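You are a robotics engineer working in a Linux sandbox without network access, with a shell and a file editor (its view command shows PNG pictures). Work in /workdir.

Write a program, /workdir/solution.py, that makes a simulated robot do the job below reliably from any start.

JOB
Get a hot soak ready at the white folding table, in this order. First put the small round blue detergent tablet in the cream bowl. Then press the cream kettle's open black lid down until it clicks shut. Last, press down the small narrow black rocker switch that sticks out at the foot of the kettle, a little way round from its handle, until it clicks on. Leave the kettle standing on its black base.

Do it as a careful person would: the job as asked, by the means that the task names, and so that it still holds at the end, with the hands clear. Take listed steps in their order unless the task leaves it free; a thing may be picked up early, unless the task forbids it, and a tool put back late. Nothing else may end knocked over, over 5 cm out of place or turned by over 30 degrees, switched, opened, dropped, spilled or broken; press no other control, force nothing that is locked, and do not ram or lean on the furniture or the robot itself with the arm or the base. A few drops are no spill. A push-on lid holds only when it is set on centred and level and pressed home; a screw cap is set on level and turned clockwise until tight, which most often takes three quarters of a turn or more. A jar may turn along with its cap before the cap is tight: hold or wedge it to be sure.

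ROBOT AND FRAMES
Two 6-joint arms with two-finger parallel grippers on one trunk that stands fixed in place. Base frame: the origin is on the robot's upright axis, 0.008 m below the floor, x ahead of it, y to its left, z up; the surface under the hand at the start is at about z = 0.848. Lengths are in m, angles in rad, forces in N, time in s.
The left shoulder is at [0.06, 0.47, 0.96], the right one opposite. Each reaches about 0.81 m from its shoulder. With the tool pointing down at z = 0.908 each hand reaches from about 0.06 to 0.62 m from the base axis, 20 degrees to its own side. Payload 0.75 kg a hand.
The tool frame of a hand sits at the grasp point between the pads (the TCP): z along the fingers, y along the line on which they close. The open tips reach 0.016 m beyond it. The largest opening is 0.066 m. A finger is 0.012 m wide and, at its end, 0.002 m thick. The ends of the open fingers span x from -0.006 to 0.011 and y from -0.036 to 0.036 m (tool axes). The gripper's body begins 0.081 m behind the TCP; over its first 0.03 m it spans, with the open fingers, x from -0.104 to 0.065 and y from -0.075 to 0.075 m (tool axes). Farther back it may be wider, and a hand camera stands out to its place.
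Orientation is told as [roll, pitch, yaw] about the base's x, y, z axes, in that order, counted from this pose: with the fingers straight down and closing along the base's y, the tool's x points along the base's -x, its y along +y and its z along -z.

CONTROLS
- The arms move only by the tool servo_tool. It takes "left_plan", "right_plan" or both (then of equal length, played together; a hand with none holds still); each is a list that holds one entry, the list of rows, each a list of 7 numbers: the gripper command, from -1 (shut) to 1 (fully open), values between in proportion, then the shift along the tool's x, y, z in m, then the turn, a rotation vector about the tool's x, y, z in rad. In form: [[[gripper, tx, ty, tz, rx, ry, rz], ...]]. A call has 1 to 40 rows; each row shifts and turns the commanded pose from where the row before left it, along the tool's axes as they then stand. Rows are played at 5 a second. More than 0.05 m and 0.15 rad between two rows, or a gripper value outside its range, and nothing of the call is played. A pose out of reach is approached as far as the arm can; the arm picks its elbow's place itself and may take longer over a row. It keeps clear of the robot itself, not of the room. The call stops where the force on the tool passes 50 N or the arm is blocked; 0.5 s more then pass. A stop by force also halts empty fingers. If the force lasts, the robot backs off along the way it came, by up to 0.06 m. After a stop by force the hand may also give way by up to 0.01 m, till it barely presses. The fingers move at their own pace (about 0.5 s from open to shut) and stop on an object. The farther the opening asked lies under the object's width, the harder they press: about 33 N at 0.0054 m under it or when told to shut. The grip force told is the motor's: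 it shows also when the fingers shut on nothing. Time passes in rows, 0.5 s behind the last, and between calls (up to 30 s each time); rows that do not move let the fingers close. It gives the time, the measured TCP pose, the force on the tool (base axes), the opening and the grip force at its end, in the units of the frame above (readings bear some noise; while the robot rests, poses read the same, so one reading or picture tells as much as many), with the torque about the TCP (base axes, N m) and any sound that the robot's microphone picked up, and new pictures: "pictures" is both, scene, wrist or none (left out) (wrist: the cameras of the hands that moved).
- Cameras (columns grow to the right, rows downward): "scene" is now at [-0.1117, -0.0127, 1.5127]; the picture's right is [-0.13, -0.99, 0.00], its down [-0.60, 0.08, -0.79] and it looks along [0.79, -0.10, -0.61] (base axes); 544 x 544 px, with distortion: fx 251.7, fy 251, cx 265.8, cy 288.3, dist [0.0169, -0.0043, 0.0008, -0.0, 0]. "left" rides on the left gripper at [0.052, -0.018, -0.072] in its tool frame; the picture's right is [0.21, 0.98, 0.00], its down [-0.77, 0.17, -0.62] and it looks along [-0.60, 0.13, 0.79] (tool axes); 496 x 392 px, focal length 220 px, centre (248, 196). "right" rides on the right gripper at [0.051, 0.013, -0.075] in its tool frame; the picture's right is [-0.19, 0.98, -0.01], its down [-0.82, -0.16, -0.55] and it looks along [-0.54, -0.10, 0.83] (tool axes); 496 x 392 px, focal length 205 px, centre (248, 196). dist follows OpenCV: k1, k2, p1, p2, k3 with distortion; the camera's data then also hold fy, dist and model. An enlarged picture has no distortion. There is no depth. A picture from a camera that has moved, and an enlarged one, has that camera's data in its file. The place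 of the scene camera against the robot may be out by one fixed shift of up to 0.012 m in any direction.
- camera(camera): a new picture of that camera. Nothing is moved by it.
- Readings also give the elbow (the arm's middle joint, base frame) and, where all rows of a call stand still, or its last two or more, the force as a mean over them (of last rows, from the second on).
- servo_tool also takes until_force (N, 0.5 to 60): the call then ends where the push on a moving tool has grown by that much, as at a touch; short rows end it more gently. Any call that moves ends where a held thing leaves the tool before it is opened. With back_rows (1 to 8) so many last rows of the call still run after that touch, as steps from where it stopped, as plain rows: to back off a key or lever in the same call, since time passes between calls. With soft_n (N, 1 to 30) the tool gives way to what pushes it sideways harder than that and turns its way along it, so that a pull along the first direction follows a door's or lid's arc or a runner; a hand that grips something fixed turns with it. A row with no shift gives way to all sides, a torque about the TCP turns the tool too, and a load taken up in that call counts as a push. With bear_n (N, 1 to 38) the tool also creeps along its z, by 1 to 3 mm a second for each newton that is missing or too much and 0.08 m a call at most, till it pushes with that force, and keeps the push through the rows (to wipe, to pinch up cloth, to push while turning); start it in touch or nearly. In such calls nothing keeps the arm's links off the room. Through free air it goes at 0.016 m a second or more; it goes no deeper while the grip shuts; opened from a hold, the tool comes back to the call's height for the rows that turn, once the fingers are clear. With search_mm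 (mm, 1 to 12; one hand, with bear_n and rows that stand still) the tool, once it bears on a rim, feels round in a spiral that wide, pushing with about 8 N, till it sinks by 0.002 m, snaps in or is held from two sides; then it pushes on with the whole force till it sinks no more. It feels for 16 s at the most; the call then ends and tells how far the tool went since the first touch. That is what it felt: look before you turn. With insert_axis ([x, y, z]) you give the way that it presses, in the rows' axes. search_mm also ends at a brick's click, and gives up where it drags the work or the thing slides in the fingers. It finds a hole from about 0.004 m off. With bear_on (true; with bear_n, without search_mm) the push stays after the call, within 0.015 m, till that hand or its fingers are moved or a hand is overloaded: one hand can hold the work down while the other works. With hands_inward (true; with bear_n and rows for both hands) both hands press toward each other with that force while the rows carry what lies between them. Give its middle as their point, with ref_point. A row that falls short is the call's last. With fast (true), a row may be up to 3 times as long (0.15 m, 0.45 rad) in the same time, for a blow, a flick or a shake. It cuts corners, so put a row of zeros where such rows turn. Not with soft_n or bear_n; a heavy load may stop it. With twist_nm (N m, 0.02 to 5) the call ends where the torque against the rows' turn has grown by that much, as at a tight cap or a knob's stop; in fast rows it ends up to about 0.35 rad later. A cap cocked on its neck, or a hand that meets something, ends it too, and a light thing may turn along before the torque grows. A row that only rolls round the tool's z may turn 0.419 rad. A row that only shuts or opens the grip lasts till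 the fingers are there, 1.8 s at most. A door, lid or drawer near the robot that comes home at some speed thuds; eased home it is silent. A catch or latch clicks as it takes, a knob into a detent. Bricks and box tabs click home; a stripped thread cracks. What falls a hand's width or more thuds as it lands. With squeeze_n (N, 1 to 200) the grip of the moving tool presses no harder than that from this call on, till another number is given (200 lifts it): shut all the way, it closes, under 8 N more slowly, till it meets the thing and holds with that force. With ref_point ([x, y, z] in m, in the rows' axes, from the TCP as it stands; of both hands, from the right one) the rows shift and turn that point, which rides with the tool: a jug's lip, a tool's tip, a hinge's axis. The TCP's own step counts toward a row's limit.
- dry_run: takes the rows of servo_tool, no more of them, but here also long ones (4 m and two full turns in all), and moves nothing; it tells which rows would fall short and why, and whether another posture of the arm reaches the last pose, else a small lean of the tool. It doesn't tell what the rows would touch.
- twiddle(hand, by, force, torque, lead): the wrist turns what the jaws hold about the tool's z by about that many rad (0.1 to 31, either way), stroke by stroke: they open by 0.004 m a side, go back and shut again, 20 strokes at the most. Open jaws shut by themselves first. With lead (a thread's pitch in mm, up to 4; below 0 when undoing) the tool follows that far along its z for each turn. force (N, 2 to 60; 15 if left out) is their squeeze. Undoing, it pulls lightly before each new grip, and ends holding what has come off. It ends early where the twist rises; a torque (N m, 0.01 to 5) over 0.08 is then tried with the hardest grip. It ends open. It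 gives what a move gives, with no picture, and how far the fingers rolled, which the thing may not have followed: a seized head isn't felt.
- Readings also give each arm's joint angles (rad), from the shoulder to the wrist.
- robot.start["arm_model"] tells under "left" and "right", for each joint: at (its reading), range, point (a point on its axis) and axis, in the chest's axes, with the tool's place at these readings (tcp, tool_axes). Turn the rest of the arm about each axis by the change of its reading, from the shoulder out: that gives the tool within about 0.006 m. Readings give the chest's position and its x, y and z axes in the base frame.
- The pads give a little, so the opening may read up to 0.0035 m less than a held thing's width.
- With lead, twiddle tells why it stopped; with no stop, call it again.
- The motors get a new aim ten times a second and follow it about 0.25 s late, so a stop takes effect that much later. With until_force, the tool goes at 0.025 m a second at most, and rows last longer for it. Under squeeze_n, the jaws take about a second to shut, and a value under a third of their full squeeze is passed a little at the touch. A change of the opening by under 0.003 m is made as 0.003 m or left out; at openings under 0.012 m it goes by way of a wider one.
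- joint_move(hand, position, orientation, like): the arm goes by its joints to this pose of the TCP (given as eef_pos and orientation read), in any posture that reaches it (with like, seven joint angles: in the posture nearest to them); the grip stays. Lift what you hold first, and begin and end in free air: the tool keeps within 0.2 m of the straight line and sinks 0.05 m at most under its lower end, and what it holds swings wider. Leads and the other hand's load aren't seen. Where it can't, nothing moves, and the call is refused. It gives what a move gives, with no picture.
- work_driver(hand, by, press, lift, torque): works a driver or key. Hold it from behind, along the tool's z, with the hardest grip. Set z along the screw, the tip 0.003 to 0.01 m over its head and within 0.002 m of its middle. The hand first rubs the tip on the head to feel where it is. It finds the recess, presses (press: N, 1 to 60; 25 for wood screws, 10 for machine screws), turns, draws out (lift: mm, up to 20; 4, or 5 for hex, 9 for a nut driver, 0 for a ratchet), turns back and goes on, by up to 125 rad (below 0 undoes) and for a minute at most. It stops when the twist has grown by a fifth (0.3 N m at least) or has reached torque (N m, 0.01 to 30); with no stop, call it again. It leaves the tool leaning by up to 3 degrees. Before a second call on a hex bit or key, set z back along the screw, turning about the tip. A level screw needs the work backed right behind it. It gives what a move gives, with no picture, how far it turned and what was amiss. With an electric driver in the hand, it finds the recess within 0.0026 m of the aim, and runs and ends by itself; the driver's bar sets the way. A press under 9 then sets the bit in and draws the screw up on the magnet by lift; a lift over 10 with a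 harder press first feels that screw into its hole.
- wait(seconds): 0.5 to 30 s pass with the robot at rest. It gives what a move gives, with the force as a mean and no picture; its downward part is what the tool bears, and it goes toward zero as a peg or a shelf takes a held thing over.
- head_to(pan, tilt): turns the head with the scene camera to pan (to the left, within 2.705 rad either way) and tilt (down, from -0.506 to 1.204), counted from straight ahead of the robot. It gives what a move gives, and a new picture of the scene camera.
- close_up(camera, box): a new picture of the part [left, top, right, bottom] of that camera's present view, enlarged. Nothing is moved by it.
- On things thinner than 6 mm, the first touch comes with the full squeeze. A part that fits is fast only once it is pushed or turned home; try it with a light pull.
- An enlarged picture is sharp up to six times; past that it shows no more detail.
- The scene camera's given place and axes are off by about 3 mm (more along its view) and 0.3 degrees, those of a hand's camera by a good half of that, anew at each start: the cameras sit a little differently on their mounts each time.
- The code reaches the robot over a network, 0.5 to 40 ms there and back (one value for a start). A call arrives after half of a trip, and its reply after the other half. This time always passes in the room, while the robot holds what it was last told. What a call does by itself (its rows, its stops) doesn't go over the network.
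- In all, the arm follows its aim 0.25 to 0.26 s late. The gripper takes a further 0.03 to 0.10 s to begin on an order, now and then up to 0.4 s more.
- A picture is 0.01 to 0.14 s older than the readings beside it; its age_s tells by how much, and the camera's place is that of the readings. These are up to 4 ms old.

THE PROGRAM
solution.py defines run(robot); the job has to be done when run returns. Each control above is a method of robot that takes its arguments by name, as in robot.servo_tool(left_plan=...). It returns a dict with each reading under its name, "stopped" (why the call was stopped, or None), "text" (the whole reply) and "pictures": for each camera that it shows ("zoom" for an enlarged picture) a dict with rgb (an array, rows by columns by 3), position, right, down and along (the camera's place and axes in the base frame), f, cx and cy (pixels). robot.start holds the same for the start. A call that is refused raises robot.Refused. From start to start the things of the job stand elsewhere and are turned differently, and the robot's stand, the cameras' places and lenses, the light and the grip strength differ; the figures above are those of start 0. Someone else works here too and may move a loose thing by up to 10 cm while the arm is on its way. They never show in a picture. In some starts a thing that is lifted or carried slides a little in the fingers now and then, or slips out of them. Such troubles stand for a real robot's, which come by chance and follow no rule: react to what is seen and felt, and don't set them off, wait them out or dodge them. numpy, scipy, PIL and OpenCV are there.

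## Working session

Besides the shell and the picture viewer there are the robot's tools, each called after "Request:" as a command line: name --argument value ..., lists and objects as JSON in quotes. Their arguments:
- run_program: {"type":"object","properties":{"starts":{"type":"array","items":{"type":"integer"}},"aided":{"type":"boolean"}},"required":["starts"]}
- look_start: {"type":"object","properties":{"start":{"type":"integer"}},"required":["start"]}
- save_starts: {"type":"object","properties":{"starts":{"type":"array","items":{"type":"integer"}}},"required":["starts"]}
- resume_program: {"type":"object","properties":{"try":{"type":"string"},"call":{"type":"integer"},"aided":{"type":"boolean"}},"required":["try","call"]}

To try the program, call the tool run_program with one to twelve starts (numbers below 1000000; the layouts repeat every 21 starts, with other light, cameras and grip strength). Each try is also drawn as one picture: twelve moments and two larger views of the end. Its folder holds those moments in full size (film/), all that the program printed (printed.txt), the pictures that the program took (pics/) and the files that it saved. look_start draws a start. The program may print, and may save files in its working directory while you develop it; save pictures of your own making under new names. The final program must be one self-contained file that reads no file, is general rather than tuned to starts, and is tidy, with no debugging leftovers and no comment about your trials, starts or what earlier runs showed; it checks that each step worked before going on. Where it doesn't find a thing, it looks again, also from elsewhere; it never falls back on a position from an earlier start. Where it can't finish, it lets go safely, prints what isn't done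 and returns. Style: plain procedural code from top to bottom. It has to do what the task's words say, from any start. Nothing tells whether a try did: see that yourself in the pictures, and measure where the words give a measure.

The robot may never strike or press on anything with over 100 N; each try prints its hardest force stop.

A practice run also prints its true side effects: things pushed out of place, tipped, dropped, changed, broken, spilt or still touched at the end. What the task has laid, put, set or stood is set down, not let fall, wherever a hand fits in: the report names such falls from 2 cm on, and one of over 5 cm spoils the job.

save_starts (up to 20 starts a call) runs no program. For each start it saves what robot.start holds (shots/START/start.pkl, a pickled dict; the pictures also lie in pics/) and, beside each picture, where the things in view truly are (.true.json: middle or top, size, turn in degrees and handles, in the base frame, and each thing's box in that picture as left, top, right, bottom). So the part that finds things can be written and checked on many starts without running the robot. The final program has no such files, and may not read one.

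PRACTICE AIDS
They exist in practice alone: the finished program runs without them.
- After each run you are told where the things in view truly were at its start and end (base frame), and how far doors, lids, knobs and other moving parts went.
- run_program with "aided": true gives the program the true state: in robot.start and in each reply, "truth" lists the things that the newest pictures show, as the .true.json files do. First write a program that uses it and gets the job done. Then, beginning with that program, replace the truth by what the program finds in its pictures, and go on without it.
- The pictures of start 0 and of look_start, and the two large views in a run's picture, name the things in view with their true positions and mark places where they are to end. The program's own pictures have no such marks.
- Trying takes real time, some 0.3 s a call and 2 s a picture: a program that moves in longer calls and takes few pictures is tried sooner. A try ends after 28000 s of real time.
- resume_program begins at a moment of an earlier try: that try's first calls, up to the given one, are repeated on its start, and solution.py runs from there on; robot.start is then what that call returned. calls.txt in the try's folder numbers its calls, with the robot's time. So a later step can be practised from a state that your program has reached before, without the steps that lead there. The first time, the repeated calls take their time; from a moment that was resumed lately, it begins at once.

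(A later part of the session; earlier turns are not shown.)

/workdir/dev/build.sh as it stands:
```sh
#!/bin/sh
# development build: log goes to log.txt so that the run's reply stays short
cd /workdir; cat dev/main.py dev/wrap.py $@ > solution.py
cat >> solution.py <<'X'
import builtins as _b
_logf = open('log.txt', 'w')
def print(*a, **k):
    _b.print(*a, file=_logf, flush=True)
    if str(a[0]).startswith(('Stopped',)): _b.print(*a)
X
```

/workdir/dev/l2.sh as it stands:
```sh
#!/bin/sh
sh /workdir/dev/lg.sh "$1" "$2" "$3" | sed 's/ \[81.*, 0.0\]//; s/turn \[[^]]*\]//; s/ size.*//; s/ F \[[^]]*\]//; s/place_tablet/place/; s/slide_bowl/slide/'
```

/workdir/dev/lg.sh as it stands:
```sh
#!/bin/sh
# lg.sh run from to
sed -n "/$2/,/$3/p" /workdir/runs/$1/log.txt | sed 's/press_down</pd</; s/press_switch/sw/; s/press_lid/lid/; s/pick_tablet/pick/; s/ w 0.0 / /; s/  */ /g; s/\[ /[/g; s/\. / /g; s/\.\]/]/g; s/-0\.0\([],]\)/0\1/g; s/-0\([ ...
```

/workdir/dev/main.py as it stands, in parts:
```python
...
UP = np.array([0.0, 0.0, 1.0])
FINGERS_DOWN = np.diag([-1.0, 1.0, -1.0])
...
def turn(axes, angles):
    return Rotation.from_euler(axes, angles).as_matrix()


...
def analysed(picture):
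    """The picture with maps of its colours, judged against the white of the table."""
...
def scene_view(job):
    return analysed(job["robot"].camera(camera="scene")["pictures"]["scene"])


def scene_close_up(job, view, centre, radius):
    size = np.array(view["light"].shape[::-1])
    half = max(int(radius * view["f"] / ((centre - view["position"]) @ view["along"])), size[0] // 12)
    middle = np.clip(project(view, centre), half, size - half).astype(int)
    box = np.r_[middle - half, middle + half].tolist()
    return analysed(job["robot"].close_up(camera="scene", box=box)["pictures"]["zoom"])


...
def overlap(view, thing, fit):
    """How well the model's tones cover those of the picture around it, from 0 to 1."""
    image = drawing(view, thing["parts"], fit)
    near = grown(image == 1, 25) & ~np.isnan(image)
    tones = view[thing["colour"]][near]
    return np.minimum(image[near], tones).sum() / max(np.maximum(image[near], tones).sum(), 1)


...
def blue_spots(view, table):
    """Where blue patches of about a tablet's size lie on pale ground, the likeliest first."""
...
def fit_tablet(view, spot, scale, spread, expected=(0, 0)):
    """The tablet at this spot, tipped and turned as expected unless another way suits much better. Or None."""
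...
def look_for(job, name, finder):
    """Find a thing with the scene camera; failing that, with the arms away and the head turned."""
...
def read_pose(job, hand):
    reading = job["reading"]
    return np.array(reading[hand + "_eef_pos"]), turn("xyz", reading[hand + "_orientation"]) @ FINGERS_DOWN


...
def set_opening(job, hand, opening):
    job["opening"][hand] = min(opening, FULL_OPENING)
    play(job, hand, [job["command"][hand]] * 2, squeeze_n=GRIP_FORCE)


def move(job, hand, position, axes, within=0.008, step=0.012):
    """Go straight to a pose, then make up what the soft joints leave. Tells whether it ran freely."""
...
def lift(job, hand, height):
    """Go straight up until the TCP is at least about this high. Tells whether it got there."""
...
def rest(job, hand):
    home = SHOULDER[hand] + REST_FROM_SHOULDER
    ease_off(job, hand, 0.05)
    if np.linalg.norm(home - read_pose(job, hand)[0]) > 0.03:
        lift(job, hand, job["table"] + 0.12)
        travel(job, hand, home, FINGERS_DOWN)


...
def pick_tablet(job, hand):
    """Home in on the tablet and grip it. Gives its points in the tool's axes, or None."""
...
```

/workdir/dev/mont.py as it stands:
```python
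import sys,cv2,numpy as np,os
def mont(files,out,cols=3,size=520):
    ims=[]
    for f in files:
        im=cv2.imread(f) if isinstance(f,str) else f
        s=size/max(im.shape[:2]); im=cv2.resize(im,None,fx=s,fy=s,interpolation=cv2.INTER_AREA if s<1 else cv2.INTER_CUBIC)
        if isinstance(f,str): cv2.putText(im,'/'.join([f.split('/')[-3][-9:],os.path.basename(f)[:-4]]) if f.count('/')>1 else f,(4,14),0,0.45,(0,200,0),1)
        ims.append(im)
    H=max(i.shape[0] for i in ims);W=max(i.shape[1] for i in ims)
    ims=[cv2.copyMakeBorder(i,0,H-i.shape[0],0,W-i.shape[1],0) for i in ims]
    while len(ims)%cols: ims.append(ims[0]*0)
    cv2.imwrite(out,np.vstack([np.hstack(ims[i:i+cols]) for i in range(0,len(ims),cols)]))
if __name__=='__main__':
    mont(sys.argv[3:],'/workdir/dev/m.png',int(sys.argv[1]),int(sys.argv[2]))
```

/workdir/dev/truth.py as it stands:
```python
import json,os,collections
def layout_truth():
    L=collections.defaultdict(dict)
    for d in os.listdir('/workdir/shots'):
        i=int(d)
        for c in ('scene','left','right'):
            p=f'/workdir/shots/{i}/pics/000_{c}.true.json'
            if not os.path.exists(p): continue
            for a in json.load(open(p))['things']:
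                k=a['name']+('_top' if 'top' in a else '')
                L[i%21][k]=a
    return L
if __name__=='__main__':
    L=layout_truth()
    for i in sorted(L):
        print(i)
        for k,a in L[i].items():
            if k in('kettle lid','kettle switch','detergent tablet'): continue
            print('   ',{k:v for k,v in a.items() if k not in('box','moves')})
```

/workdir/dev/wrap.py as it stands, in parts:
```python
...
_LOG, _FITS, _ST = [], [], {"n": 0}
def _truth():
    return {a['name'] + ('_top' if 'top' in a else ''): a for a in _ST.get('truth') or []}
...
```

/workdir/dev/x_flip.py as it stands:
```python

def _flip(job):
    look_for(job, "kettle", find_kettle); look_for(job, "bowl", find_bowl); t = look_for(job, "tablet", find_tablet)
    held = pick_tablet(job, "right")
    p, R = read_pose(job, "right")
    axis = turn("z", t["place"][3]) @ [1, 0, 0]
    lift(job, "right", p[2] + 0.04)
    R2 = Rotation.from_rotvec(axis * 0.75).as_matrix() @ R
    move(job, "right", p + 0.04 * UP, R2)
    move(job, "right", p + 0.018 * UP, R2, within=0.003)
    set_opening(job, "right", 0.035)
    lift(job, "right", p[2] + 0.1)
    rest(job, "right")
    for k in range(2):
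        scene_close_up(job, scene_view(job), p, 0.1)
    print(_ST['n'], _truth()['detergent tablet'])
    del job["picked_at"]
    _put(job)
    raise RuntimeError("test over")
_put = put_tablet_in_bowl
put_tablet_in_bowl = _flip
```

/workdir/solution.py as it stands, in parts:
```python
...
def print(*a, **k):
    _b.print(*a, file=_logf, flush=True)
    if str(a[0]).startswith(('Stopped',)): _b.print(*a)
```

```bash
cd /workdir && sh dev/l2.sh 019_start27 'find_kettle' 'cpu' | head -90; python dev/showfits.py 4 400 019_start27
```

```text
3 find_kettle black: [0.558 0.0862 0.84 0.0752 1.0086 1.0063]  match 0.88 lid 1.4 ERR sw [6 1 0] hinge [5 3 1]
5 find_bowl cream: [0.6188 -0.2252 0.84 0 1.0004 0.9964]  match 0.95 
7 find_tablet blue: [0.4344 -0.315 0.84 2.8949 0.901 0.9921]  match 0.98 TIPPED 1.6 ERR [5 3 5]
 8 63.0 r travel<pick [0.4333 -0.3192 0.9939] err [-4 -4 10] lean 1 L -1 w 0.0548
 9 63.7 r move<travel [0.4384 -0.3156 0.9847] err [-2 -4 11] lean 1 L -1 w 0.0548
10 sight_tablet blue: [0.4356 -0.324 0.8311 2.9114 0.901 1 ]  match 1.00 TIPPED 1.6 ERR [7 -6 -4]
 11 65.8 r move<pick [0.4426 -0.32 0.9127] err [3 1 15] lean 1 L 5 w 0.0548 tab-tcp [-14 2 -56] foot 0.835 tilt 90
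 12 66.5 r move<pick [0.439 -0.3239 0.9074] err [3 1 9] lean 1 L 2 w 0.0548 tab-tcp [-10 6 -50] foot 0.835 tilt 90
13 sight_tablet blue: [0.4334 -0.3217 0.8339 2.9297 0.913 1 ]  match 1.00 TIPPED 1.6 ERR [4 -4 -1]
 14 67.5 r move<pick [0.4373 -0.3238 0.8887] err [4 -1 14] lean 1 L 5 w 0.0548 tab-tcp [-8 6 -32] foot 0.835 tilt 90
 15 68.2 r move<pick [0.4369 -0.3238 0.8851] err [5 -2 14] lean 1 L 5 w 0.0548 tab-tcp [-8 6 -28] foot 0.835 tilt 90
16 sight_tablet blue: [0.4327 -0.3213 0.8353 2.9268 0.9092 1 ]  match 0.94 TIPPED 1.6 ERR [4 -3 0]
 17 69.2 r move<pick [0.4346 -0.3212 0.8639] err [4 -1 15] lean 1 L 5 w 0.0548 tab-tcp [-6 3 -7] foot 0.835 tilt 90
18 sight_tablet blue: [0.4318 -0.3213 0.8374 2.9184 0.9073 1 ]  match 1.00 TIPPED 1.6 ERR [3 -3 2]
 19 71.8 r set_opening<pick [0.4339 -0.3208 0.862 ] err [4 -1 13] lean 1 L 4 w 0.0163 tab-tcp [-4 3 -5] foot 0.835 tilt 87
 20 73.1 r lift<_flip [0.4286 -0.3229 0.8888] err [-2 -3 -5] lean 1 L -8 w 0.0163 tab-tcp [-5 3 -17] foot 0.85 tilt 88
 21 74.1 r lift<_flip [0.4278 -0.3228 0.9073] err [-2 -3 -5] lean 1 L -8 w 0.0163 tab-tcp [-5 3 -16] foot 0.869 tilt 88
 22 76.0 r move<_flip [0.4385 -0.3188 0.9175] err [2 -1 11] lean 42 L -2 w 0.0163 tab-tcp [-12 -10 -18] foot 0.877 tilt 130
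 23 76.9 r move<_flip [0.4365 -0.3202 0.9085] err [4 0 14] lean 42 L 5 w 0.0163 tab-tcp [-12 -10 -18] foot 0.868 tilt 130
 24 78.0 r move<_flip [0.4347 -0.3212 0.881 ] err [5 -1 15] lean 42 L 5 w 0.0163 tab-tcp [-12 -10 -19] foot 0.84 tilt 130
 25 79.1 r set_opening<_flip [0.4341 -0.3211 0.879 ] err [4 -1 13] lean 43 L 2 w 0.0352 tab-tcp [-10 -6 -22] foot 0.838 tilt 145
 26 80.8 r lift<_flip [0.4309 -0.3221 0.9475] err [1 -2 -6] lean 44 L -8 w 0.0352
 27 81.7 r lift<_flip [0.4309 -0.3217 0.9675] err [1 -1 -6] lean 44 L -8 w 0.0352
 28 84.3 r travel<rest [0.3008 -0.4695 1.1605] err [1 1 1] lean 1 L -7 w 0.0352
32 {'name': 'detergent tablet', 'centre': [0.42, -0.345, 0.857], 'size': [0.032, 0.031, 0.017], 'yaw': -10.0, 'tilt': 90, 'foot_top_z': [0.835, 0.879]}
34 find_kettle black: [0.5628 0.0869 0.8353 0.0751 1.0157 1.0061]  match 0.88 lid 1.4 ERR sw [10 2 -5] hinge [9 4 -2]
36 find_bowl cream: [0.624 -0.2266 0.8353 0 1.007 0.9996]  match 0.97 
39 find_tablet blue: [0.4284 -0.3454 0.8353 2.9066 0.9173 0.9893]  match 0.98 TIPPED 1.6 ERR [8 0 0]
 40 88.7 r travel<pick [0.422 -0.3543 0.9904] err [-3 -4 11] lean 1 L -2 w 0.0554
 41 89.4 r move<travel [0.4286 -0.3494 0.9817] err [0 -3 12] lean 1 L 4 w 0.0554
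42 sight_tablet blue: [0.4256 -0.3517 0.8259 2.9371 0.9173 1 ]  match 1.00 TIPPED 1.6 ERR [6 -7 -9]
 43 91.4 r move<pick [0.4316 -0.3487 0.9063] err [4 0 15] lean 1 L 5 w 0.0554 tab-tcp [-12 4 -49] foot 0.835 tilt 90
 44 92.1 r move<pick [0.4286 -0.3512 0.9025] err [3 1 11] lean 1 L 5 w 0.0554 tab-tcp [-9 6 -45] foot 0.835 tilt 90
45 sight_tablet blue: [0.4245 -0.3501 0.8319 2.9497 0.9302 1 ]  match 0.98 TIPPED 1.6 ERR [4 -5 -3]
 46 93.1 r move<pick [0.4274 -0.3521 0.886 ] err [4 -1 15] lean 1 L 5 w 0.0554 tab-tcp [-7 7 -29] foot 0.835 tilt 90
47 sight_tablet blue: [0.4234 -0.3495 0.8326 2.943 0.922 1 ]  match 0.93 TIPPED 1.6 ERR [3 -4 -2]
 48 94.3 r move<pick [0.4274 -0.3516 0.8608] err [6 -2 15] lean 1 L 5 w 0.0554 tab-tcp [-7 7 -4] foot 0.835 tilt 90
49 sight_tablet blue: [0.4219 -0.349 0.8368 2.9318 0.921 1 ]  match 0.93 TIPPED 1.6 ERR [2 -4 2]
 50 97.1 r set_opening<pick [0.4266 -0.3511 0.8587] err [5 -2 13] lean 1 L 2 w 0.0163 tab-tcp [-9 3 -2] foot 0.835 tilt 87
release_pose [0.019 0.0007 0.0266] contents 0 lean 10.0 R 0.609 gap 0.0146
 51 99.6 r lift<place [0.422 -0.3512 0.9472] err [0 -2 -4] lean 1 L -8 w 0.0163 tab-tcp [-10 4 -2] foot 0.923 tilt 88
 52 100.5 r lift<place [0.4215 -0.3515 0.9643] err [0 -2 -3] lean 1 L -8 w 0.0163 tab-tcp [-10 5 -2] foot 0.94 tilt 88
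 53 103.8 r travel<place [0.6413 -0.2339 0.9725] err [2 -4 13] lean 18 L -5 w 0.0163 tab-tcp [-6 -3 4] foot 0.955 tilt 88
 54 104.8 r move<travel [0.6388 -0.2281 0.9534] err [2 -3 8] lean 17 L 5 w 0.0163 tab-tcp [-9 -4 -3] foot 0.927 tilt 88
55 sight cream: [0.6215 -0.2287 0.8344 0.0005 1.0111 0.9996]  match 1.00 ERR [7 -1 -7]
57 find_bowl cream: [0.6269 -0.2273 0.8326 0 1.0115 1.004 ]  match 0.90 ERR [12 1 -8]
release_pose [0.019 0.0007 0.0266] contents 0 lean 10.0 R 0.609 gap 0.0146
 58 106.5 r move<place [0.64 -0.2281 0.9352] err [2 -3 12] lean 16 L -6 w 0.0163 tab-tcp [-9 -4 -4] foot 0.909 tilt 88
 59 107.8 r move<place [0.6416 -0.2272 0.895 ] err [3 -2 16] lean 14 L 6 w 0.0163 tab-tcp [-9 -4 -3] foot 0.869 tilt 88
 60 108.5 r pd<set_down [0.6418 -0.2272 0.8919] err [4 -2 16] lean 14 L 5 w 0.0163 tab-tcp [-9 -4 -4] foot 0.866 tilt 88
 61 109.3 r pd<set_down [0.6404 -0.2276 0.8856] err [3 -2 13] lean 13 L 4 w 0.0163 tab-tcp [-8 -4 -4] foot 0.86 tilt 88
 62 110.0 r pd<set_down [0.64 -0.2277 0.8821] err [3 -2 12] lean 13 L 3 w 0.0163 tab-tcp [-8 -4 -3] foot 0.856 tilt 88
 63 110.7 r pd<set_down [0.641 -0.2275 0.8812] err [3 -1 14] lean 14 L 5 w 0.0163 tab-tcp [-9 -4 -3] foot 0.855 tilt 88
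 64 111.4 r pd<set_down [0.6404 -0.2284 0.8772] err [3 -2 13] lean 13 L -4 w 0.0163 tab-tcp [-8 -4 -3] foot 0.851 tilt 88
 65 112.1 r pd<set_down [0.64 -0.2282 0.8754] err [3 -2 14] lean 13 L -1 w 0.0163 tab-tcp [-9 -4 -3] foot 0.849 tilt 88
 66 112.8 r pd<set_down [0.6409 -0.2278 0.8751] err [3 -2 17] lean 13 L 5 w 0.0163 tab-tcp [-9 -4 -4] foot 0.849 tilt 88
 67 113.6 r pd<set_down [0.6397 -0.2283 0.8687] err [3 -2 14] lean 13 L 0 w 0.0163 tab-tcp [-9 -4 -4] foot 0.843 tilt 88
 68 114.5 r pd<set_down [0.6408 -0.2278 0.8654] err [3 -2 13] lean 13 L -5 w 0.0163 tab-tcp [-9 -4 -3] foot 0.839 tilt 88
 69 115.2 r pd<set_down [0.6408 -0.2278 0.8653] err [3 -2 16] lean 13 L -1 w 0.0163 tab-tcp [-9 -4 -3] foot 0.839 tilt 88
 70 115.9 r pd<set_down [0.6424 -0.2274 0.8652] err [5 -1 19] lean 13 L 11 w 0.0163 tab-tcp [-8 -4 -3] foot 0.839 tilt 88 BOWL MOVED [1 0 0] tilt 0 yaw 43.0 foot 0.841
 71 116.6 r pd<set_down [0.6429 -0.227 0.8647] err [6 -1 22] lean 13 L -1 w 0.0163 tab-tcp [-9 -4 -3] foot 0.839 tilt 89
 72 117.3 r pd<set_down [0.6429 -0.2269 0.8648] err [6 0 25] lean 13 L 13 w 0.0163 tab-tcp [-9 -4 -3] foot 0.839 tilt 89
 73 118.1 r set_down<place [0.6418 -0.2274 0.8645] err [4 -1 17] lean 13 L 8 w 0.0163 tab-tcp [-9 -4 -3] foot 0.839 tilt 89 BOWL MOVED [-1 0 0] tilt 0 yaw 43.0 foot 0.841 
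 74 119.2 r set_opening<set_down [0.6413 -0.2276 0.8617] err [4 -2 14] lean 13 L 6 w 0.0283 tab-tcp [-4 -1 -1] foot 0.839 tilt 90 BOWL MOVED [1 0 0] tilt 0 yaw 42.0 foot 0.841 [81.
 75 121.2 r lift<place [0.6376 -0.2274 0.9337] err [0 -1 -16] lean 15 L -3 w 0.0283 BOWL MOVED [-3 -2 0] tilt 0 yaw 43.0 foot 0.841
 76 122.3 r lift<place [0.6386 -0.2261 0.9646] err [1 0 -16] lean 17 L 1 w 0.0283
77 sight_tablet blue: [0.6351 -0.2258 0.8413 0.4256 0.921 1 ]  match 1.00 TIPPED 1.6 ERR [1 5 2]
77 place -> True
 78 126.9 r travel<rest [0.3029 -0.4697 1.1656] err [3 0 6] lean 1 L 0 w 0.0283
Stopped: test over Not done: put the tablet in the bowl; shut the kettle's lid; switch the kettle on
cpu 6.8
```

View /workdir/dev/m.png

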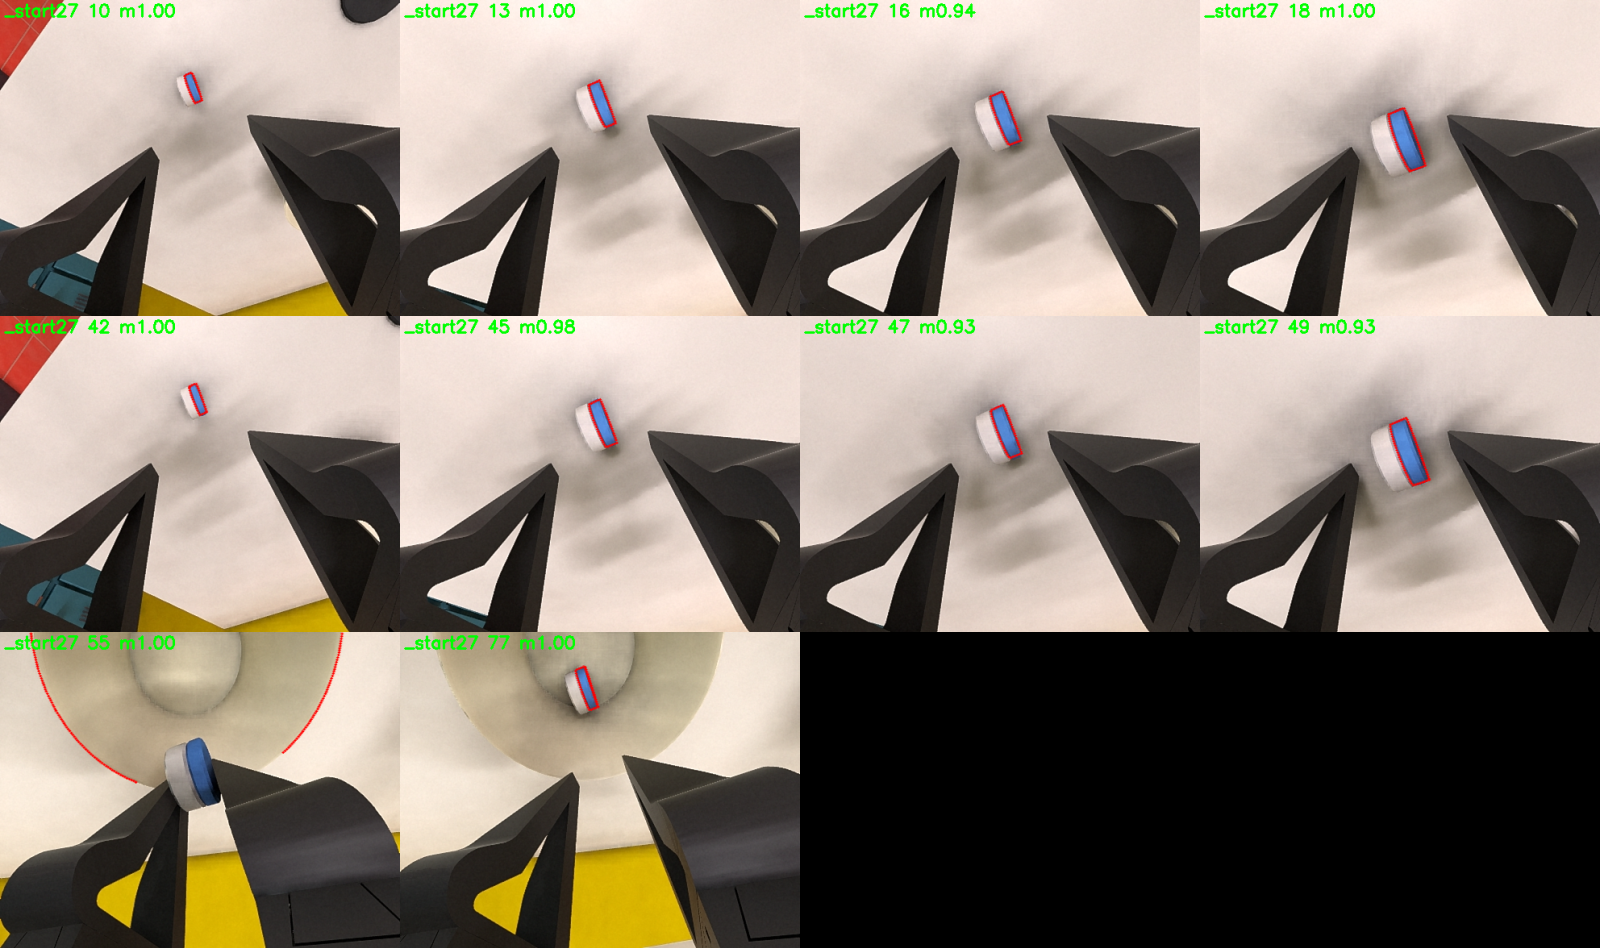

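```bash
cd /workdir && sed -i 's/    lift(job, "right", p\[2\] + 0.1)/    set_opening(job, "right", 0.045); play(job, "right", [(job["command"]["right"][0] - 0.06 * R2[:, 2] * [1, 1, 0.2], R2)], step=0.004); lift(job, "right", p[2] + 0.1)/; s/axis \* 0.75/axis * 0.85/' dev/x_flip.py && sh dev/build.sh dev/x_flip.py
```

```text
(no output)
```

Request:
resume_program --try "014_start27" --call 69 --aided true

```text
start 27: the program ran to its end; ended at 130 s after 80 calls; force stops 0; side effects: starch bowl was pushed out of place; picture: runs/020_start27/film.png
truly, at the start (base frame, m): detergent tablet middle [0.428, -0.336, 0.85], turned -40.0 degrees; kettle lid middle [0.5, 0.078, 1.119], turned to 81.8 degrees (shut 0.0, open 82.0); kettle switch middle [0.49, 0.176, 0.88], turned to 0.0 degrees (shut 0.0, open 14.0)
truly, at the end (base frame, m): detergent tablet middle [0.634, -0.229, 0.861], turned 24.0 degrees; kettle lid middle [0.5, 0.078, 1.119], turned to 81.8 degrees (shut 0.0, open 82.0); kettle switch middle [0.49, 0.176, 0.88], turned to 0.0 degrees (shut 0.0, open 14.0)
truly, parts that move: kettle lid turns from 0 (shut) to 82 (open) degrees: 81.8 at the start, 81.8 to 81.8 on the way, 81.8 at the end; kettle switch turns from 0 (shut) to 14 (open) degrees: 0 at the start, 0 to 0 on the way, 0 at the end
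Stopped: test over. Not done: put the tablet in the bowl; shut the kettle's lid; switch the kettle on
```

```bash
cd /workdir && sh dev/l2.sh 020_start27 ' 19 ' ' 42 ' | head -30; sed -n '85,100p' runs/020_start27/calls.txt | cut -c1-120
```

```text
 19 71.8 r set_opening<pick [0.4343 -0.3219 0.8627] err [4 -1 13] lean 1 L 6 w 0.0163 tab-tcp [-5 3 -6] foot 0.835 tilt 88
 20 73.1 r lift<_flip [0.4284 -0.3234 0.8895] err [-2 -3 -5] lean 1 L -8 w 0.0163 tab-tcp [-6 3 -5] foot 0.862 tilt 90
 21 74.0 r lift<_flip [0.4282 -0.3231 0.908 ] err [-2 -3 -5] lean 1 L -8 w 0.0163 tab-tcp [-6 3 -5] foot 0.881 tilt 90
 22 76.1 r move<_flip [0.4382 -0.3203 0.9182] err [2 -1 11] lean 48 L -2 w 0.0163 tab-tcp [-12 -4 -10] foot 0.887 tilt 136
 23 77.0 r move<_flip [0.4372 -0.3215 0.9092] err [4 -1 14] lean 48 L 5 w 0.0163 tab-tcp [-12 -4 -10] foot 0.878 tilt 137
 24 78.1 r move<_flip [0.435 -0.3219 0.8812] err [4 -1 15] lean 48 L 5 w 0.0163 tab-tcp [-12 -3 -10] foot 0.85 tilt 137
 25 79.2 r set_opening<_flip [0.4348 -0.3219 0.8805] err [4 -1 14] lean 48 L 4 w 0.0352 tab-tcp [-17 -21 -23] foot 0.835 tilt 90
 26 80.4 r set_opening<_flip [0.4346 -0.3214 0.8801] err [4 0 14] lean 48 L 4 w 0.0453 tab-tcp [-17 -22 -23] foot 0.835 tilt 90
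 27 83.3 r _flip<run [0.4429 -0.2786 0.8854] err [3 -2 11] lean 49 L -1 w 0.0453
 28 85.1 r lift<_flip [0.4409 -0.2773 0.9477] err [1 0 -9] lean 50 L -7 w 0.0453
 29 86.0 r lift<_flip [0.4404 -0.2774 0.9684] err [0 0 -8] lean 50 L -7 w 0.0453
 30 88.8 r travel<rest [0.3002 -0.4685 1.162 ] err [0 1 2] lean 0 L -9 w 0.0453
34 {'name': 'detergent tablet', 'centre': [0.418, -0.343, 0.857], 'size': [0.032, 0.031, 0.017], 'yaw': -16.0, 'tilt': 90, 'foot_top_z': [0.835, 0.879]}
36 find_kettle black: [0.5624 0.0868 0.8356 0.075 1.015 1.0065]  match 0.87 lid 1.4 ERR sw [10 2 -4] hinge [9 4 -2]
38 find_bowl cream: [0.6236 -0.2265 0.8356 0 1.0059 1.0005]  match 0.96 
41 find_tablet blue: [0.4262 -0.343 0.8356 2.818 0.9192 0.9941]  match 0.96 TIPPED 1.6 ERR [8 0 1]
 42 93.3 r travel<pick [0.4199 -0.3499 0.9902] err [-3 -2 10] lean 1 L -3 w 0.0554
85 67.4 s servo_tool
86 68.1 s servo_tool
87 68.1 s camera
88 69.1 s servo_tool
89 69.1 s camera
90 71.8 s servo_tool
91 73.1 s servo_tool
92 74.0 s servo_tool
93 76.1 s servo_tool
94 77.0 s servo_tool
95 78.1 s servo_tool
96 79.2 s servo_tool
97 80.4 s servo_tool
98 83.3 s servo_tool
99 85.1 s servo_tool
100 86.0 s servo_tool
```

```bash
cd /workdir && cat > dev/x_flip.py <<'E'

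def _flip(job):
    global grasp_axes
    look_for(job, "kettle", find_kettle); look_for(job, "bowl", find_bowl); t = look_for(job, "tablet", find_tablet)
    keep = grasp_axes
    grasp_axes = lambda *a: turn("yz", [0.25, t["place"][3] + np.pi / 2]) @ FINGERS_DOWN
    held = pick_tablet(job, "right")
    grasp_axes = keep
    p, R = read_pose(job, "right")
    axis = turn("z", t["place"][3]) @ [1, 0, 0]
    lift(job, "right", p[2] + 0.06)
    R2 = Rotation.from_rotvec(axis * 1.2).as_matrix() @ R
    move(job, "right", p + 0.06 * UP, R2)
    move(job, "right", p + 0.012 * UP, R2, within=0.003)
    set_opening(job, "right", 0.06)
    lift(job, "right", p[2] + 0.1)
    rest(job, "right")
    for k in range(2):
        scene_close_up(job, scene_view(job), p, 0.1)
    print(_ST['n'], _truth()['detergent tablet'])
    del job["picked_at"]
    _put(job)
    raise RuntimeError("test over")
_put = put_tablet_in_bowl
put_tablet_in_bowl = _flip
E
sh dev/build.sh dev/x_flip.py
```

```text
(no output)
```

Request:
resume_program --try "014_start27" --call 69 --aided true

```text
start 27: the program ran to its end; ended at 94 s after 45 calls; force stops 0; side effects: starch bowl was pushed out of place; picture: runs/021_start27/film.png
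truly, at the start (base frame, m): detergent tablet middle [0.428, -0.336, 0.85], turned -40.0 degrees; kettle lid middle [0.5, 0.078, 1.119], turned to 81.8 degrees (shut 0.0, open 82.0); kettle switch middle [0.49, 0.176, 0.88], turned to 0.0 degrees (shut 0.0, open 14.0)
truly, at the end (base frame, m): detergent tablet middle [0.418, -0.317, 0.85], turned 17.0 degrees; kettle lid middle [0.5, 0.078, 1.119], turned to 81.8 degrees (shut 0.0, open 82.0); kettle switch middle [0.49, 0.176, 0.88], turned to 0.0 degrees (shut 0.0, open 14.0)
truly, parts that move: kettle lid turns from 0 (shut) to 82 (open) degrees: 81.8 at the start, 81.8 to 81.8 on the way, 81.8 at the end; kettle switch turns from 0 (shut) to 14 (open) degrees: 0 at the start, 0 to 0 on the way, 0 at the end
Stopped: the tablet is nowhere to be seen. Not done: put the tablet in the bowl; shut the kettle's lid; switch the kettle on
```

```bash
cd /workdir && sh dev/l2.sh 021_start27 'find_tablet' 'cpu' | head -50; sed -n '92,120p' runs/021_start27/calls.txt | cut -c1-120; ls runs/021_start27/pics | tail -30
```

```text
7 find_tablet blue: [0.4344 -0.315 0.84 2.8949 0.901 0.9921]  match 0.98 TIPPED 1.6 ERR [5 3 5]
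 8 64.0 r travel<pick [0.4346 -0.3214 0.9969] err [1 -1 14] lean 15 L 6 w 0.0548
 9 64.9 r move<travel [0.4324 -0.3202 0.9831] err [1 -2 14] lean 15 L 6 w 0.0548
10 sight_tablet blue: [0.4225 -0.3205 0.8224 2.9382 0.901 1 ]  match 1.00 TIPPED 1.6 ERR [-6 -2 -13]
 11 67.8 r move<pick [0.4239 -0.3226 0.8994] err [3 1 14] lean 15 L 5 w 0.0548 tab-tcp [5 5 -42] foot 0.835 tilt 90
 12 68.5 r move<pick [0.4212 -0.3254 0.8962] err [3 1 11] lean 15 L 3 w 0.0548 tab-tcp [8 7 -39] foot 0.835 tilt 90
13 sight_tablet blue: [0.422 -0.3171 0.827 2.9468 0.9247 1 ]  match 0.91 TIPPED 1.6 ERR [-7 1 -8]
 14 69.5 r move<pick [0.4228 -0.3237 0.8787] err [5 -1 14] lean 15 L 6 w 0.0548 tab-tcp [6 6 -22] foot 0.835 tilt 90
15 sight_tablet blue: [0.4228 -0.3168 0.8285 2.9536 0.9185 1 ]  match 0.91 TIPPED 1.6 ERR [-6 1 -6]
 16 70.5 r move<pick [0.4223 -0.3227 0.8557] err [5 -2 14] lean 15 L 8 w 0.0548 tab-tcp [7 5 1] foot 0.835 tilt 90
17 sight_tablet blue: [0.4225 -0.3172 0.8305 2.9616 0.9165 1 ]  match 0.84 TIPPED 1.6 ERR [-7 1 -5]
 18 73.2 r set_opening<pick [0.4192 -0.3197 0.8552] err [2 1 13] lean 15 L 7 w 0.03 tab-tcp [4 5 2] foot 0.835 tilt 90
 19 74.8 r lift<_flip [0.4142 -0.3221 0.9039] err [-3 -1 -3] lean 14 L -8 w 0.0298 tab-tcp [3 6 2] foot 0.884 tilt 90
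 20 75.7 r lift<_flip [0.4147 -0.322 0.9195] err [-2 -1 -4] lean 14 L -9 w 0.0298 tab-tcp [3 6 3] foot 0.9 tilt 90
 21 78.2 r move<_flip [0.4226 -0.3196 0.9282] err [1 -1 9] lean 53 L 0 w 0.0295 tab-tcp [-6 1 -11] foot 0.901 tilt 157
 22 78.9 r move<_flip [0.423 -0.3199 0.9213] err [4 -1 13] lean 54 L 4 w 0.0295 tab-tcp [-5 0 -11] foot 0.894 tilt 157
 23 80.4 r move<_flip [0.42 -0.3198 0.8677] err [5 -1 13] lean 53 L 5 w 0.0295 tab-tcp [-6 1 -11] foot 0.841 tilt 157
 24 81.5 r set_opening<_flip [0.4194 -0.3195 0.8668] err [5 -1 13] lean 54 L 5 w 0.0595 tab-tcp [-1 3 -17] foot 0.841 tilt 180
 25 83.5 r lift<_flip [0.4162 -0.3199 0.9421] err [1 -1 -6] lean 55 L -8 w 0.0595
 26 84.4 r lift<_flip [0.416 -0.3197 0.9602] err [1 -1 -6] lean 55 L -8 w 0.0595
 27 88.5 r travel<rest [0.2992 -0.4694 1.163 ] err [-1 1 3] lean 1 L -5 w 0.0595
31 {'name': 'detergent tablet', 'centre': [0.418, -0.317, 0.85], 'size': [0.032, 0.031, 0.017], 'yaw': 17.0, 'tilt': 180, 'foot_top_z': [0.841, 0.858]}
33 find_kettle black: [0.5695 0.0878 0.8285 0.0749 1.0261 1.0062]  match 0.88 lid 1.4 ERR sw [16 4 -11] hinge [15 5 -6]
35 find_bowl cream: [0.6313 -0.2288 0.8285 0 1.0171 1.0003]  match 0.95 
37 find_tablet: None last match 0.95
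39 find_tablet: None last match 0.95
41 find_tablet: None last match 0.95
43 find_tablet: None last match 0.95
Stopped: the tablet is nowhere to be seen Not done: put the tablet in the bowl; shut the kettle's lid; switch the kettle on
cpu 4.1
92 78.2 s servo_tool
93 78.9 s servo_tool
94 80.4 s servo_tool
95 81.5 s servo_tool
96 83.5 s servo_tool
97 84.4 s servo_tool
98 88.5 s servo_tool
99 88.5 s camera
100 88.6 s close_up
101 88.6 s camera
102 88.7 s close_up
103 88.7 s camera
104 88.8 s close_up
105 89.4 s camera
106 89.6 s close_up
107 89.7 s camera
108 89.8 s camera
109 91.2 s head_to
110 91.2 s camera
111 92.8 s head_to
112 92.8 s camera
113 94.0 s head_to
114 94.0 s camera
116_zoom.json
116_zoom.png
117_scene.json
117_scene.png
118_zoom.json
118_zoom.png
119_scene.json
119_scene.png
120_zoom.json
120_zoom.png
121_scene.json
121_scene.png
122_zoom.json
122_zoom.png
123_scene.json
123_scene.png
124_scene.json
124_scene.png
125_scene.json
125_scene.png
126_scene.json
126_scene.png
127_scene.json
127_scene.png
128_scene.json
128_scene.png
129_scene.json
129_scene.png
130_scene.json
130_scene.png
```

```bash
cd /workdir && cat > dev/t_flip.py <<'E'
import sys,json; sys.path.insert(0,'/workdir/dev')
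from main import *
from PIL import Image
def load(p):
    j=json.load(open(p+'.json')); d={k:(np.array(v) if isinstance(v,list) else v) for k,v in j.items()}; d['rgb']=np.array(Image.open(p+'.png').convert('RGB')); return d
if __name__=='__main__':
    np.set_printoptions(precision=2, suppress=True, linewidth=200)
    d=load('/workdir/runs/021_start27/pics/117_scene'); print({k:v for k,v in d.items() if k!='rgb'})
E
python dev/t_flip.py; head -c 600 dev/coarse.py
```

```text
{'position': array([-0.11, -0.01,  1.51]), 'right': array([-0.15, -0.99,  0.  ]), 'down': array([-0.64,  0.1 , -0.77]), 'along': array([ 0.76, -0.12, -0.64]), 'f': 268.7, 'cx': 277.0, 'cy': 259.2, 'fy': 267.8, 'dist': array([ 0.04, -0.01,  0.  ,  0.  ,  0.  ]), 'model': 'radial', 'age_s': 0.08}
import sys,pickle,os,time; sys.path.insert(0,'/workdir/dev')
from main import *
import main
from truth import layout_truth
np.set_printoptions(precision=3,suppress=True,linewidth=200)
L=layout_truth()
class Fake:
    def __init__(s,v): s.v=v
    def close_up(s,camera,box):
        v=s.v; z=544/(box[2]-box[0]); K=np.array([[v['f'],0,v['cx']-.5],[0,v.get('fy',v['f']),v['cy']-.5],[0,0,1]])
        o={k:v[k] for k in('position','right','down','along')}; o.update(f=v['f']*z,cx=(v['cx']-box[0])*z,cy=(v['cy']-box[1])*z)
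        m=cv2.initUndistortRectifyMap(K,v.get('dist'),None,np.array([[o['f'],0,o[
```

View /workdir/runs/021_start27/pics/118_zoom.png

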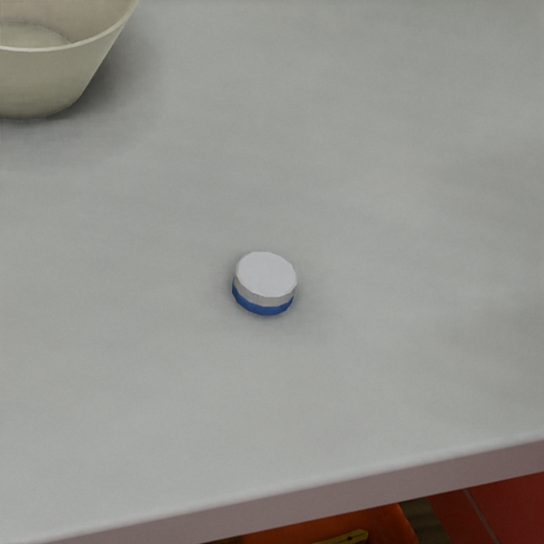

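View /workdir/runs/021_start27/pics/117_scene.png

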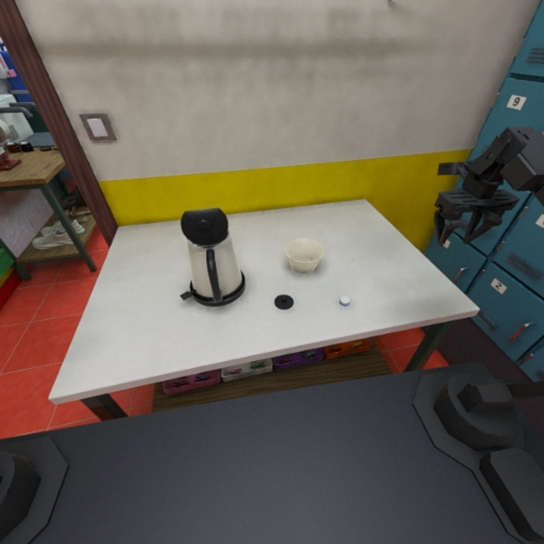

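```bash
cd /workdir && cat > /tmp/t.py <<'E'
import sys; sys.path.insert(0,'/workdir/dev')
from t_flip import *
np.set_printoptions(precision=2, suppress=True, linewidth=200)
def raw(p):
    rgb = cv2.GaussianBlur(p["rgb"].astype(np.float32), (0, 0), 0.8) + 6
    paleness = rgb.min(2)
    rgb /= np.median(rgb[paleness >= np.percentile(paleness, 80)], axis=0)
    red, green, blue = np.log(rgb).transpose(2, 0, 1)
    return np.minimum(blue - red, 3 * (blue - green)), rgb.max(2)
p=load('/workdir/runs/021_start27/pics/117_scene'); b,l=raw(p); print(b[299:309,337:353]); print(l[299:309,337:353]); print(analysed(p)['blue'][299:309,337:353])
print(np.percentile(b[240:330,360:400],[50,99,100]))
z=analysed(load('/workdir/runs/021_start27/pics/118_zoom')); print(z['blue'][300:320,262]); b,l=raw(z); print(b[300:320,262],l[300:320,262])
s=blue_spots(z,0.84); print(s)
t=fit_tablet(z,s[0],1,[0.02, 0.02, 0, 0.2, 0.1, 0.04]); print(t and (t['place'],t['tipped'],t['match'],overlap(z,t,t['fit'])))
E
python /tmp/t.py
```

```text
[[0.03 0.04 0.05 0.05 0.05 0.05 0.05 0.05 0.05 0.05 0.05 0.04 0.04 0.04 0.03 0.03]
 [0.04 0.05 0.06 0.06 0.06 0.05 0.05 0.05 0.05 0.05 0.05 0.05 0.04 0.04 0.03 0.03]
 [0.04 0.06 0.08 0.09 0.07 0.06 0.06 0.05 0.05 0.05 0.05 0.05 0.05 0.04 0.04 0.03]
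 [0.04 0.07 0.1  0.13 0.11 0.09 0.08 0.07 0.07 0.07 0.07 0.07 0.06 0.05 0.04 0.04]
 [0.04 0.07 0.11 0.15 0.16 0.15 0.13 0.11 0.11 0.11 0.11 0.1  0.08 0.06 0.04 0.04]
 [0.04 0.06 0.09 0.13 0.17 0.19 0.19 0.19 0.19 0.18 0.16 0.13 0.09 0.06 0.05 0.04]
 [0.04 0.05 0.07 0.09 0.13 0.17 0.2  0.22 0.22 0.2  0.17 0.12 0.08 0.05 0.04 0.04]
 [0.04 0.04 0.05 0.06 0.08 0.11 0.13 0.16 0.16 0.15 0.12 0.09 0.06 0.04 0.03 0.03]
 [0.04 0.04 0.04 0.04 0.05 0.07 0.08 0.09 0.1  0.09 0.07 0.06 0.04 0.03 0.03 0.03]
 [0.03 0.03 0.03 0.03 0.04 0.04 0.05 0.06 0.06 0.05 0.05 0.04 0.03 0.03 0.03 0.03]]
[[1.03 1.   0.97 1.01 1.1  1.16 1.17 1.17 1.18 1.18 1.18 1.16 1.12 1.08 1.06 1.06]
 [1.02 0.98 0.91 0.93 1.05 1.14 1.17 1.18 1.18 1.18 1.18 1.15 1.11 1.06 1.05 1.06]
 [1.01 0.96 0.86 0.84 0.95 1.07 1.15 1.17 1.18 1.17 1.15 1.1  1.04 1.03 1.04 1.05]
 [1.01 0.95 0.83 0.76 0.83 0.96 1.05 1.11 1.12 1.11 1.06 0.99 0.96 0.99 1.03 1.04]
 [1.01 0.98 0.87 0.76 0.74 0.82 0.9  0.96 0.98 0.96 0.92 0.88 0.91 0.98 1.02 1.04]
 [1.03 1.01 0.95 0.85 0.77 0.77 0.79 0.82 0.84 0.84 0.82 0.84 0.92 0.99 1.02 1.03]
 [1.04 1.02 1.   0.95 0.89 0.85 0.82 0.8  0.8  0.82 0.85 0.9  0.96 1.   1.01 1.02]
 [1.05 1.03 1.02 1.01 0.99 0.98 0.95 0.92 0.91 0.92 0.96 0.98 1.   1.01 1.01 1.03]
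 [1.06 1.04 1.03 1.02 1.02 1.03 1.03 1.01 1.   1.01 1.01 1.01 1.01 1.01 1.02 1.03]
 [1.07 1.06 1.04 1.03 1.03 1.03 1.04 1.03 1.03 1.02 1.02 1.02 1.02 1.03 1.03 1.04]]
[[0.   0.   0.   0.   0.   0.   0.   0.   0.   0.   0.   0.   0.   0.   0.   0.  ]
 [0.   0.   0.   0.   0.   0.   0.   0.   0.   0.   0.   0.   0.   0.   0.   0.  ]
 [0.   0.   0.   0.   0.   0.   0.   0.   0.   0.   0.   0.   0.   0.   0.   0.  ]
 [0.   0.   0.   0.   0.   0.   0.   0.   0.   0.   0.   0.   0.   0.   0.   0.  ]
 [0.   0.   0.   0.   0.03 0.   0.   0.   0.   0.   0.   0.   0.   0.   0.   0.  ]
 [0.   0.   0.   0.   0.05 0.1  0.1  0.08 0.08 0.07 0.03 0.   0.   0.   0.   0.  ]
 [0.   0.   0.   0.   0.   0.03 0.1  0.15 0.16 0.12 0.04 0.   0.   0.   0.   0.  ]
 [0.   0.   0.   0.   0.   0.   0.   0.02 0.03 0.   0.   0.   0.   0.   0.   0.  ]
 [0.   0.   0.   0.   0.   0.   0.   0.   0.   0.   0.   0.   0.   0.   0.   0.  ]
 [0.   0.   0.   0.   0.   0.   0.   0.   0.   0.   0.   0.   0.   0.   0.   0.  ]]
[0.02 0.03 0.03]
[0.   0.   0.   0.   0.   0.   0.35 0.96 1.   1.   1.   1.   1.   1.   1.   0.44 0.03 0.   0.   0.  ]
[-0.   -0.   -0.    0.    0.04  0.12  0.31  0.58  0.79  0.86  0.88  0.88  0.87  0.8   0.61  0.35  0.16  0.08  0.05  0.04] [0.82 0.81 0.81 0.82 0.85 0.84 0.76 0.7  0.69 0.7  0.68 0.66 0.65 0.63 0.61 0.62 0.65 0.68 0.72 0.76]
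[array([ 0.41, -0.31,  0.84])]
(array([ 0.42, -0.32,  0.84, -0.01,  0.91,  0.98]), 3.141592653589793, np.float64(1.0), np.float32(0.8194112))
```

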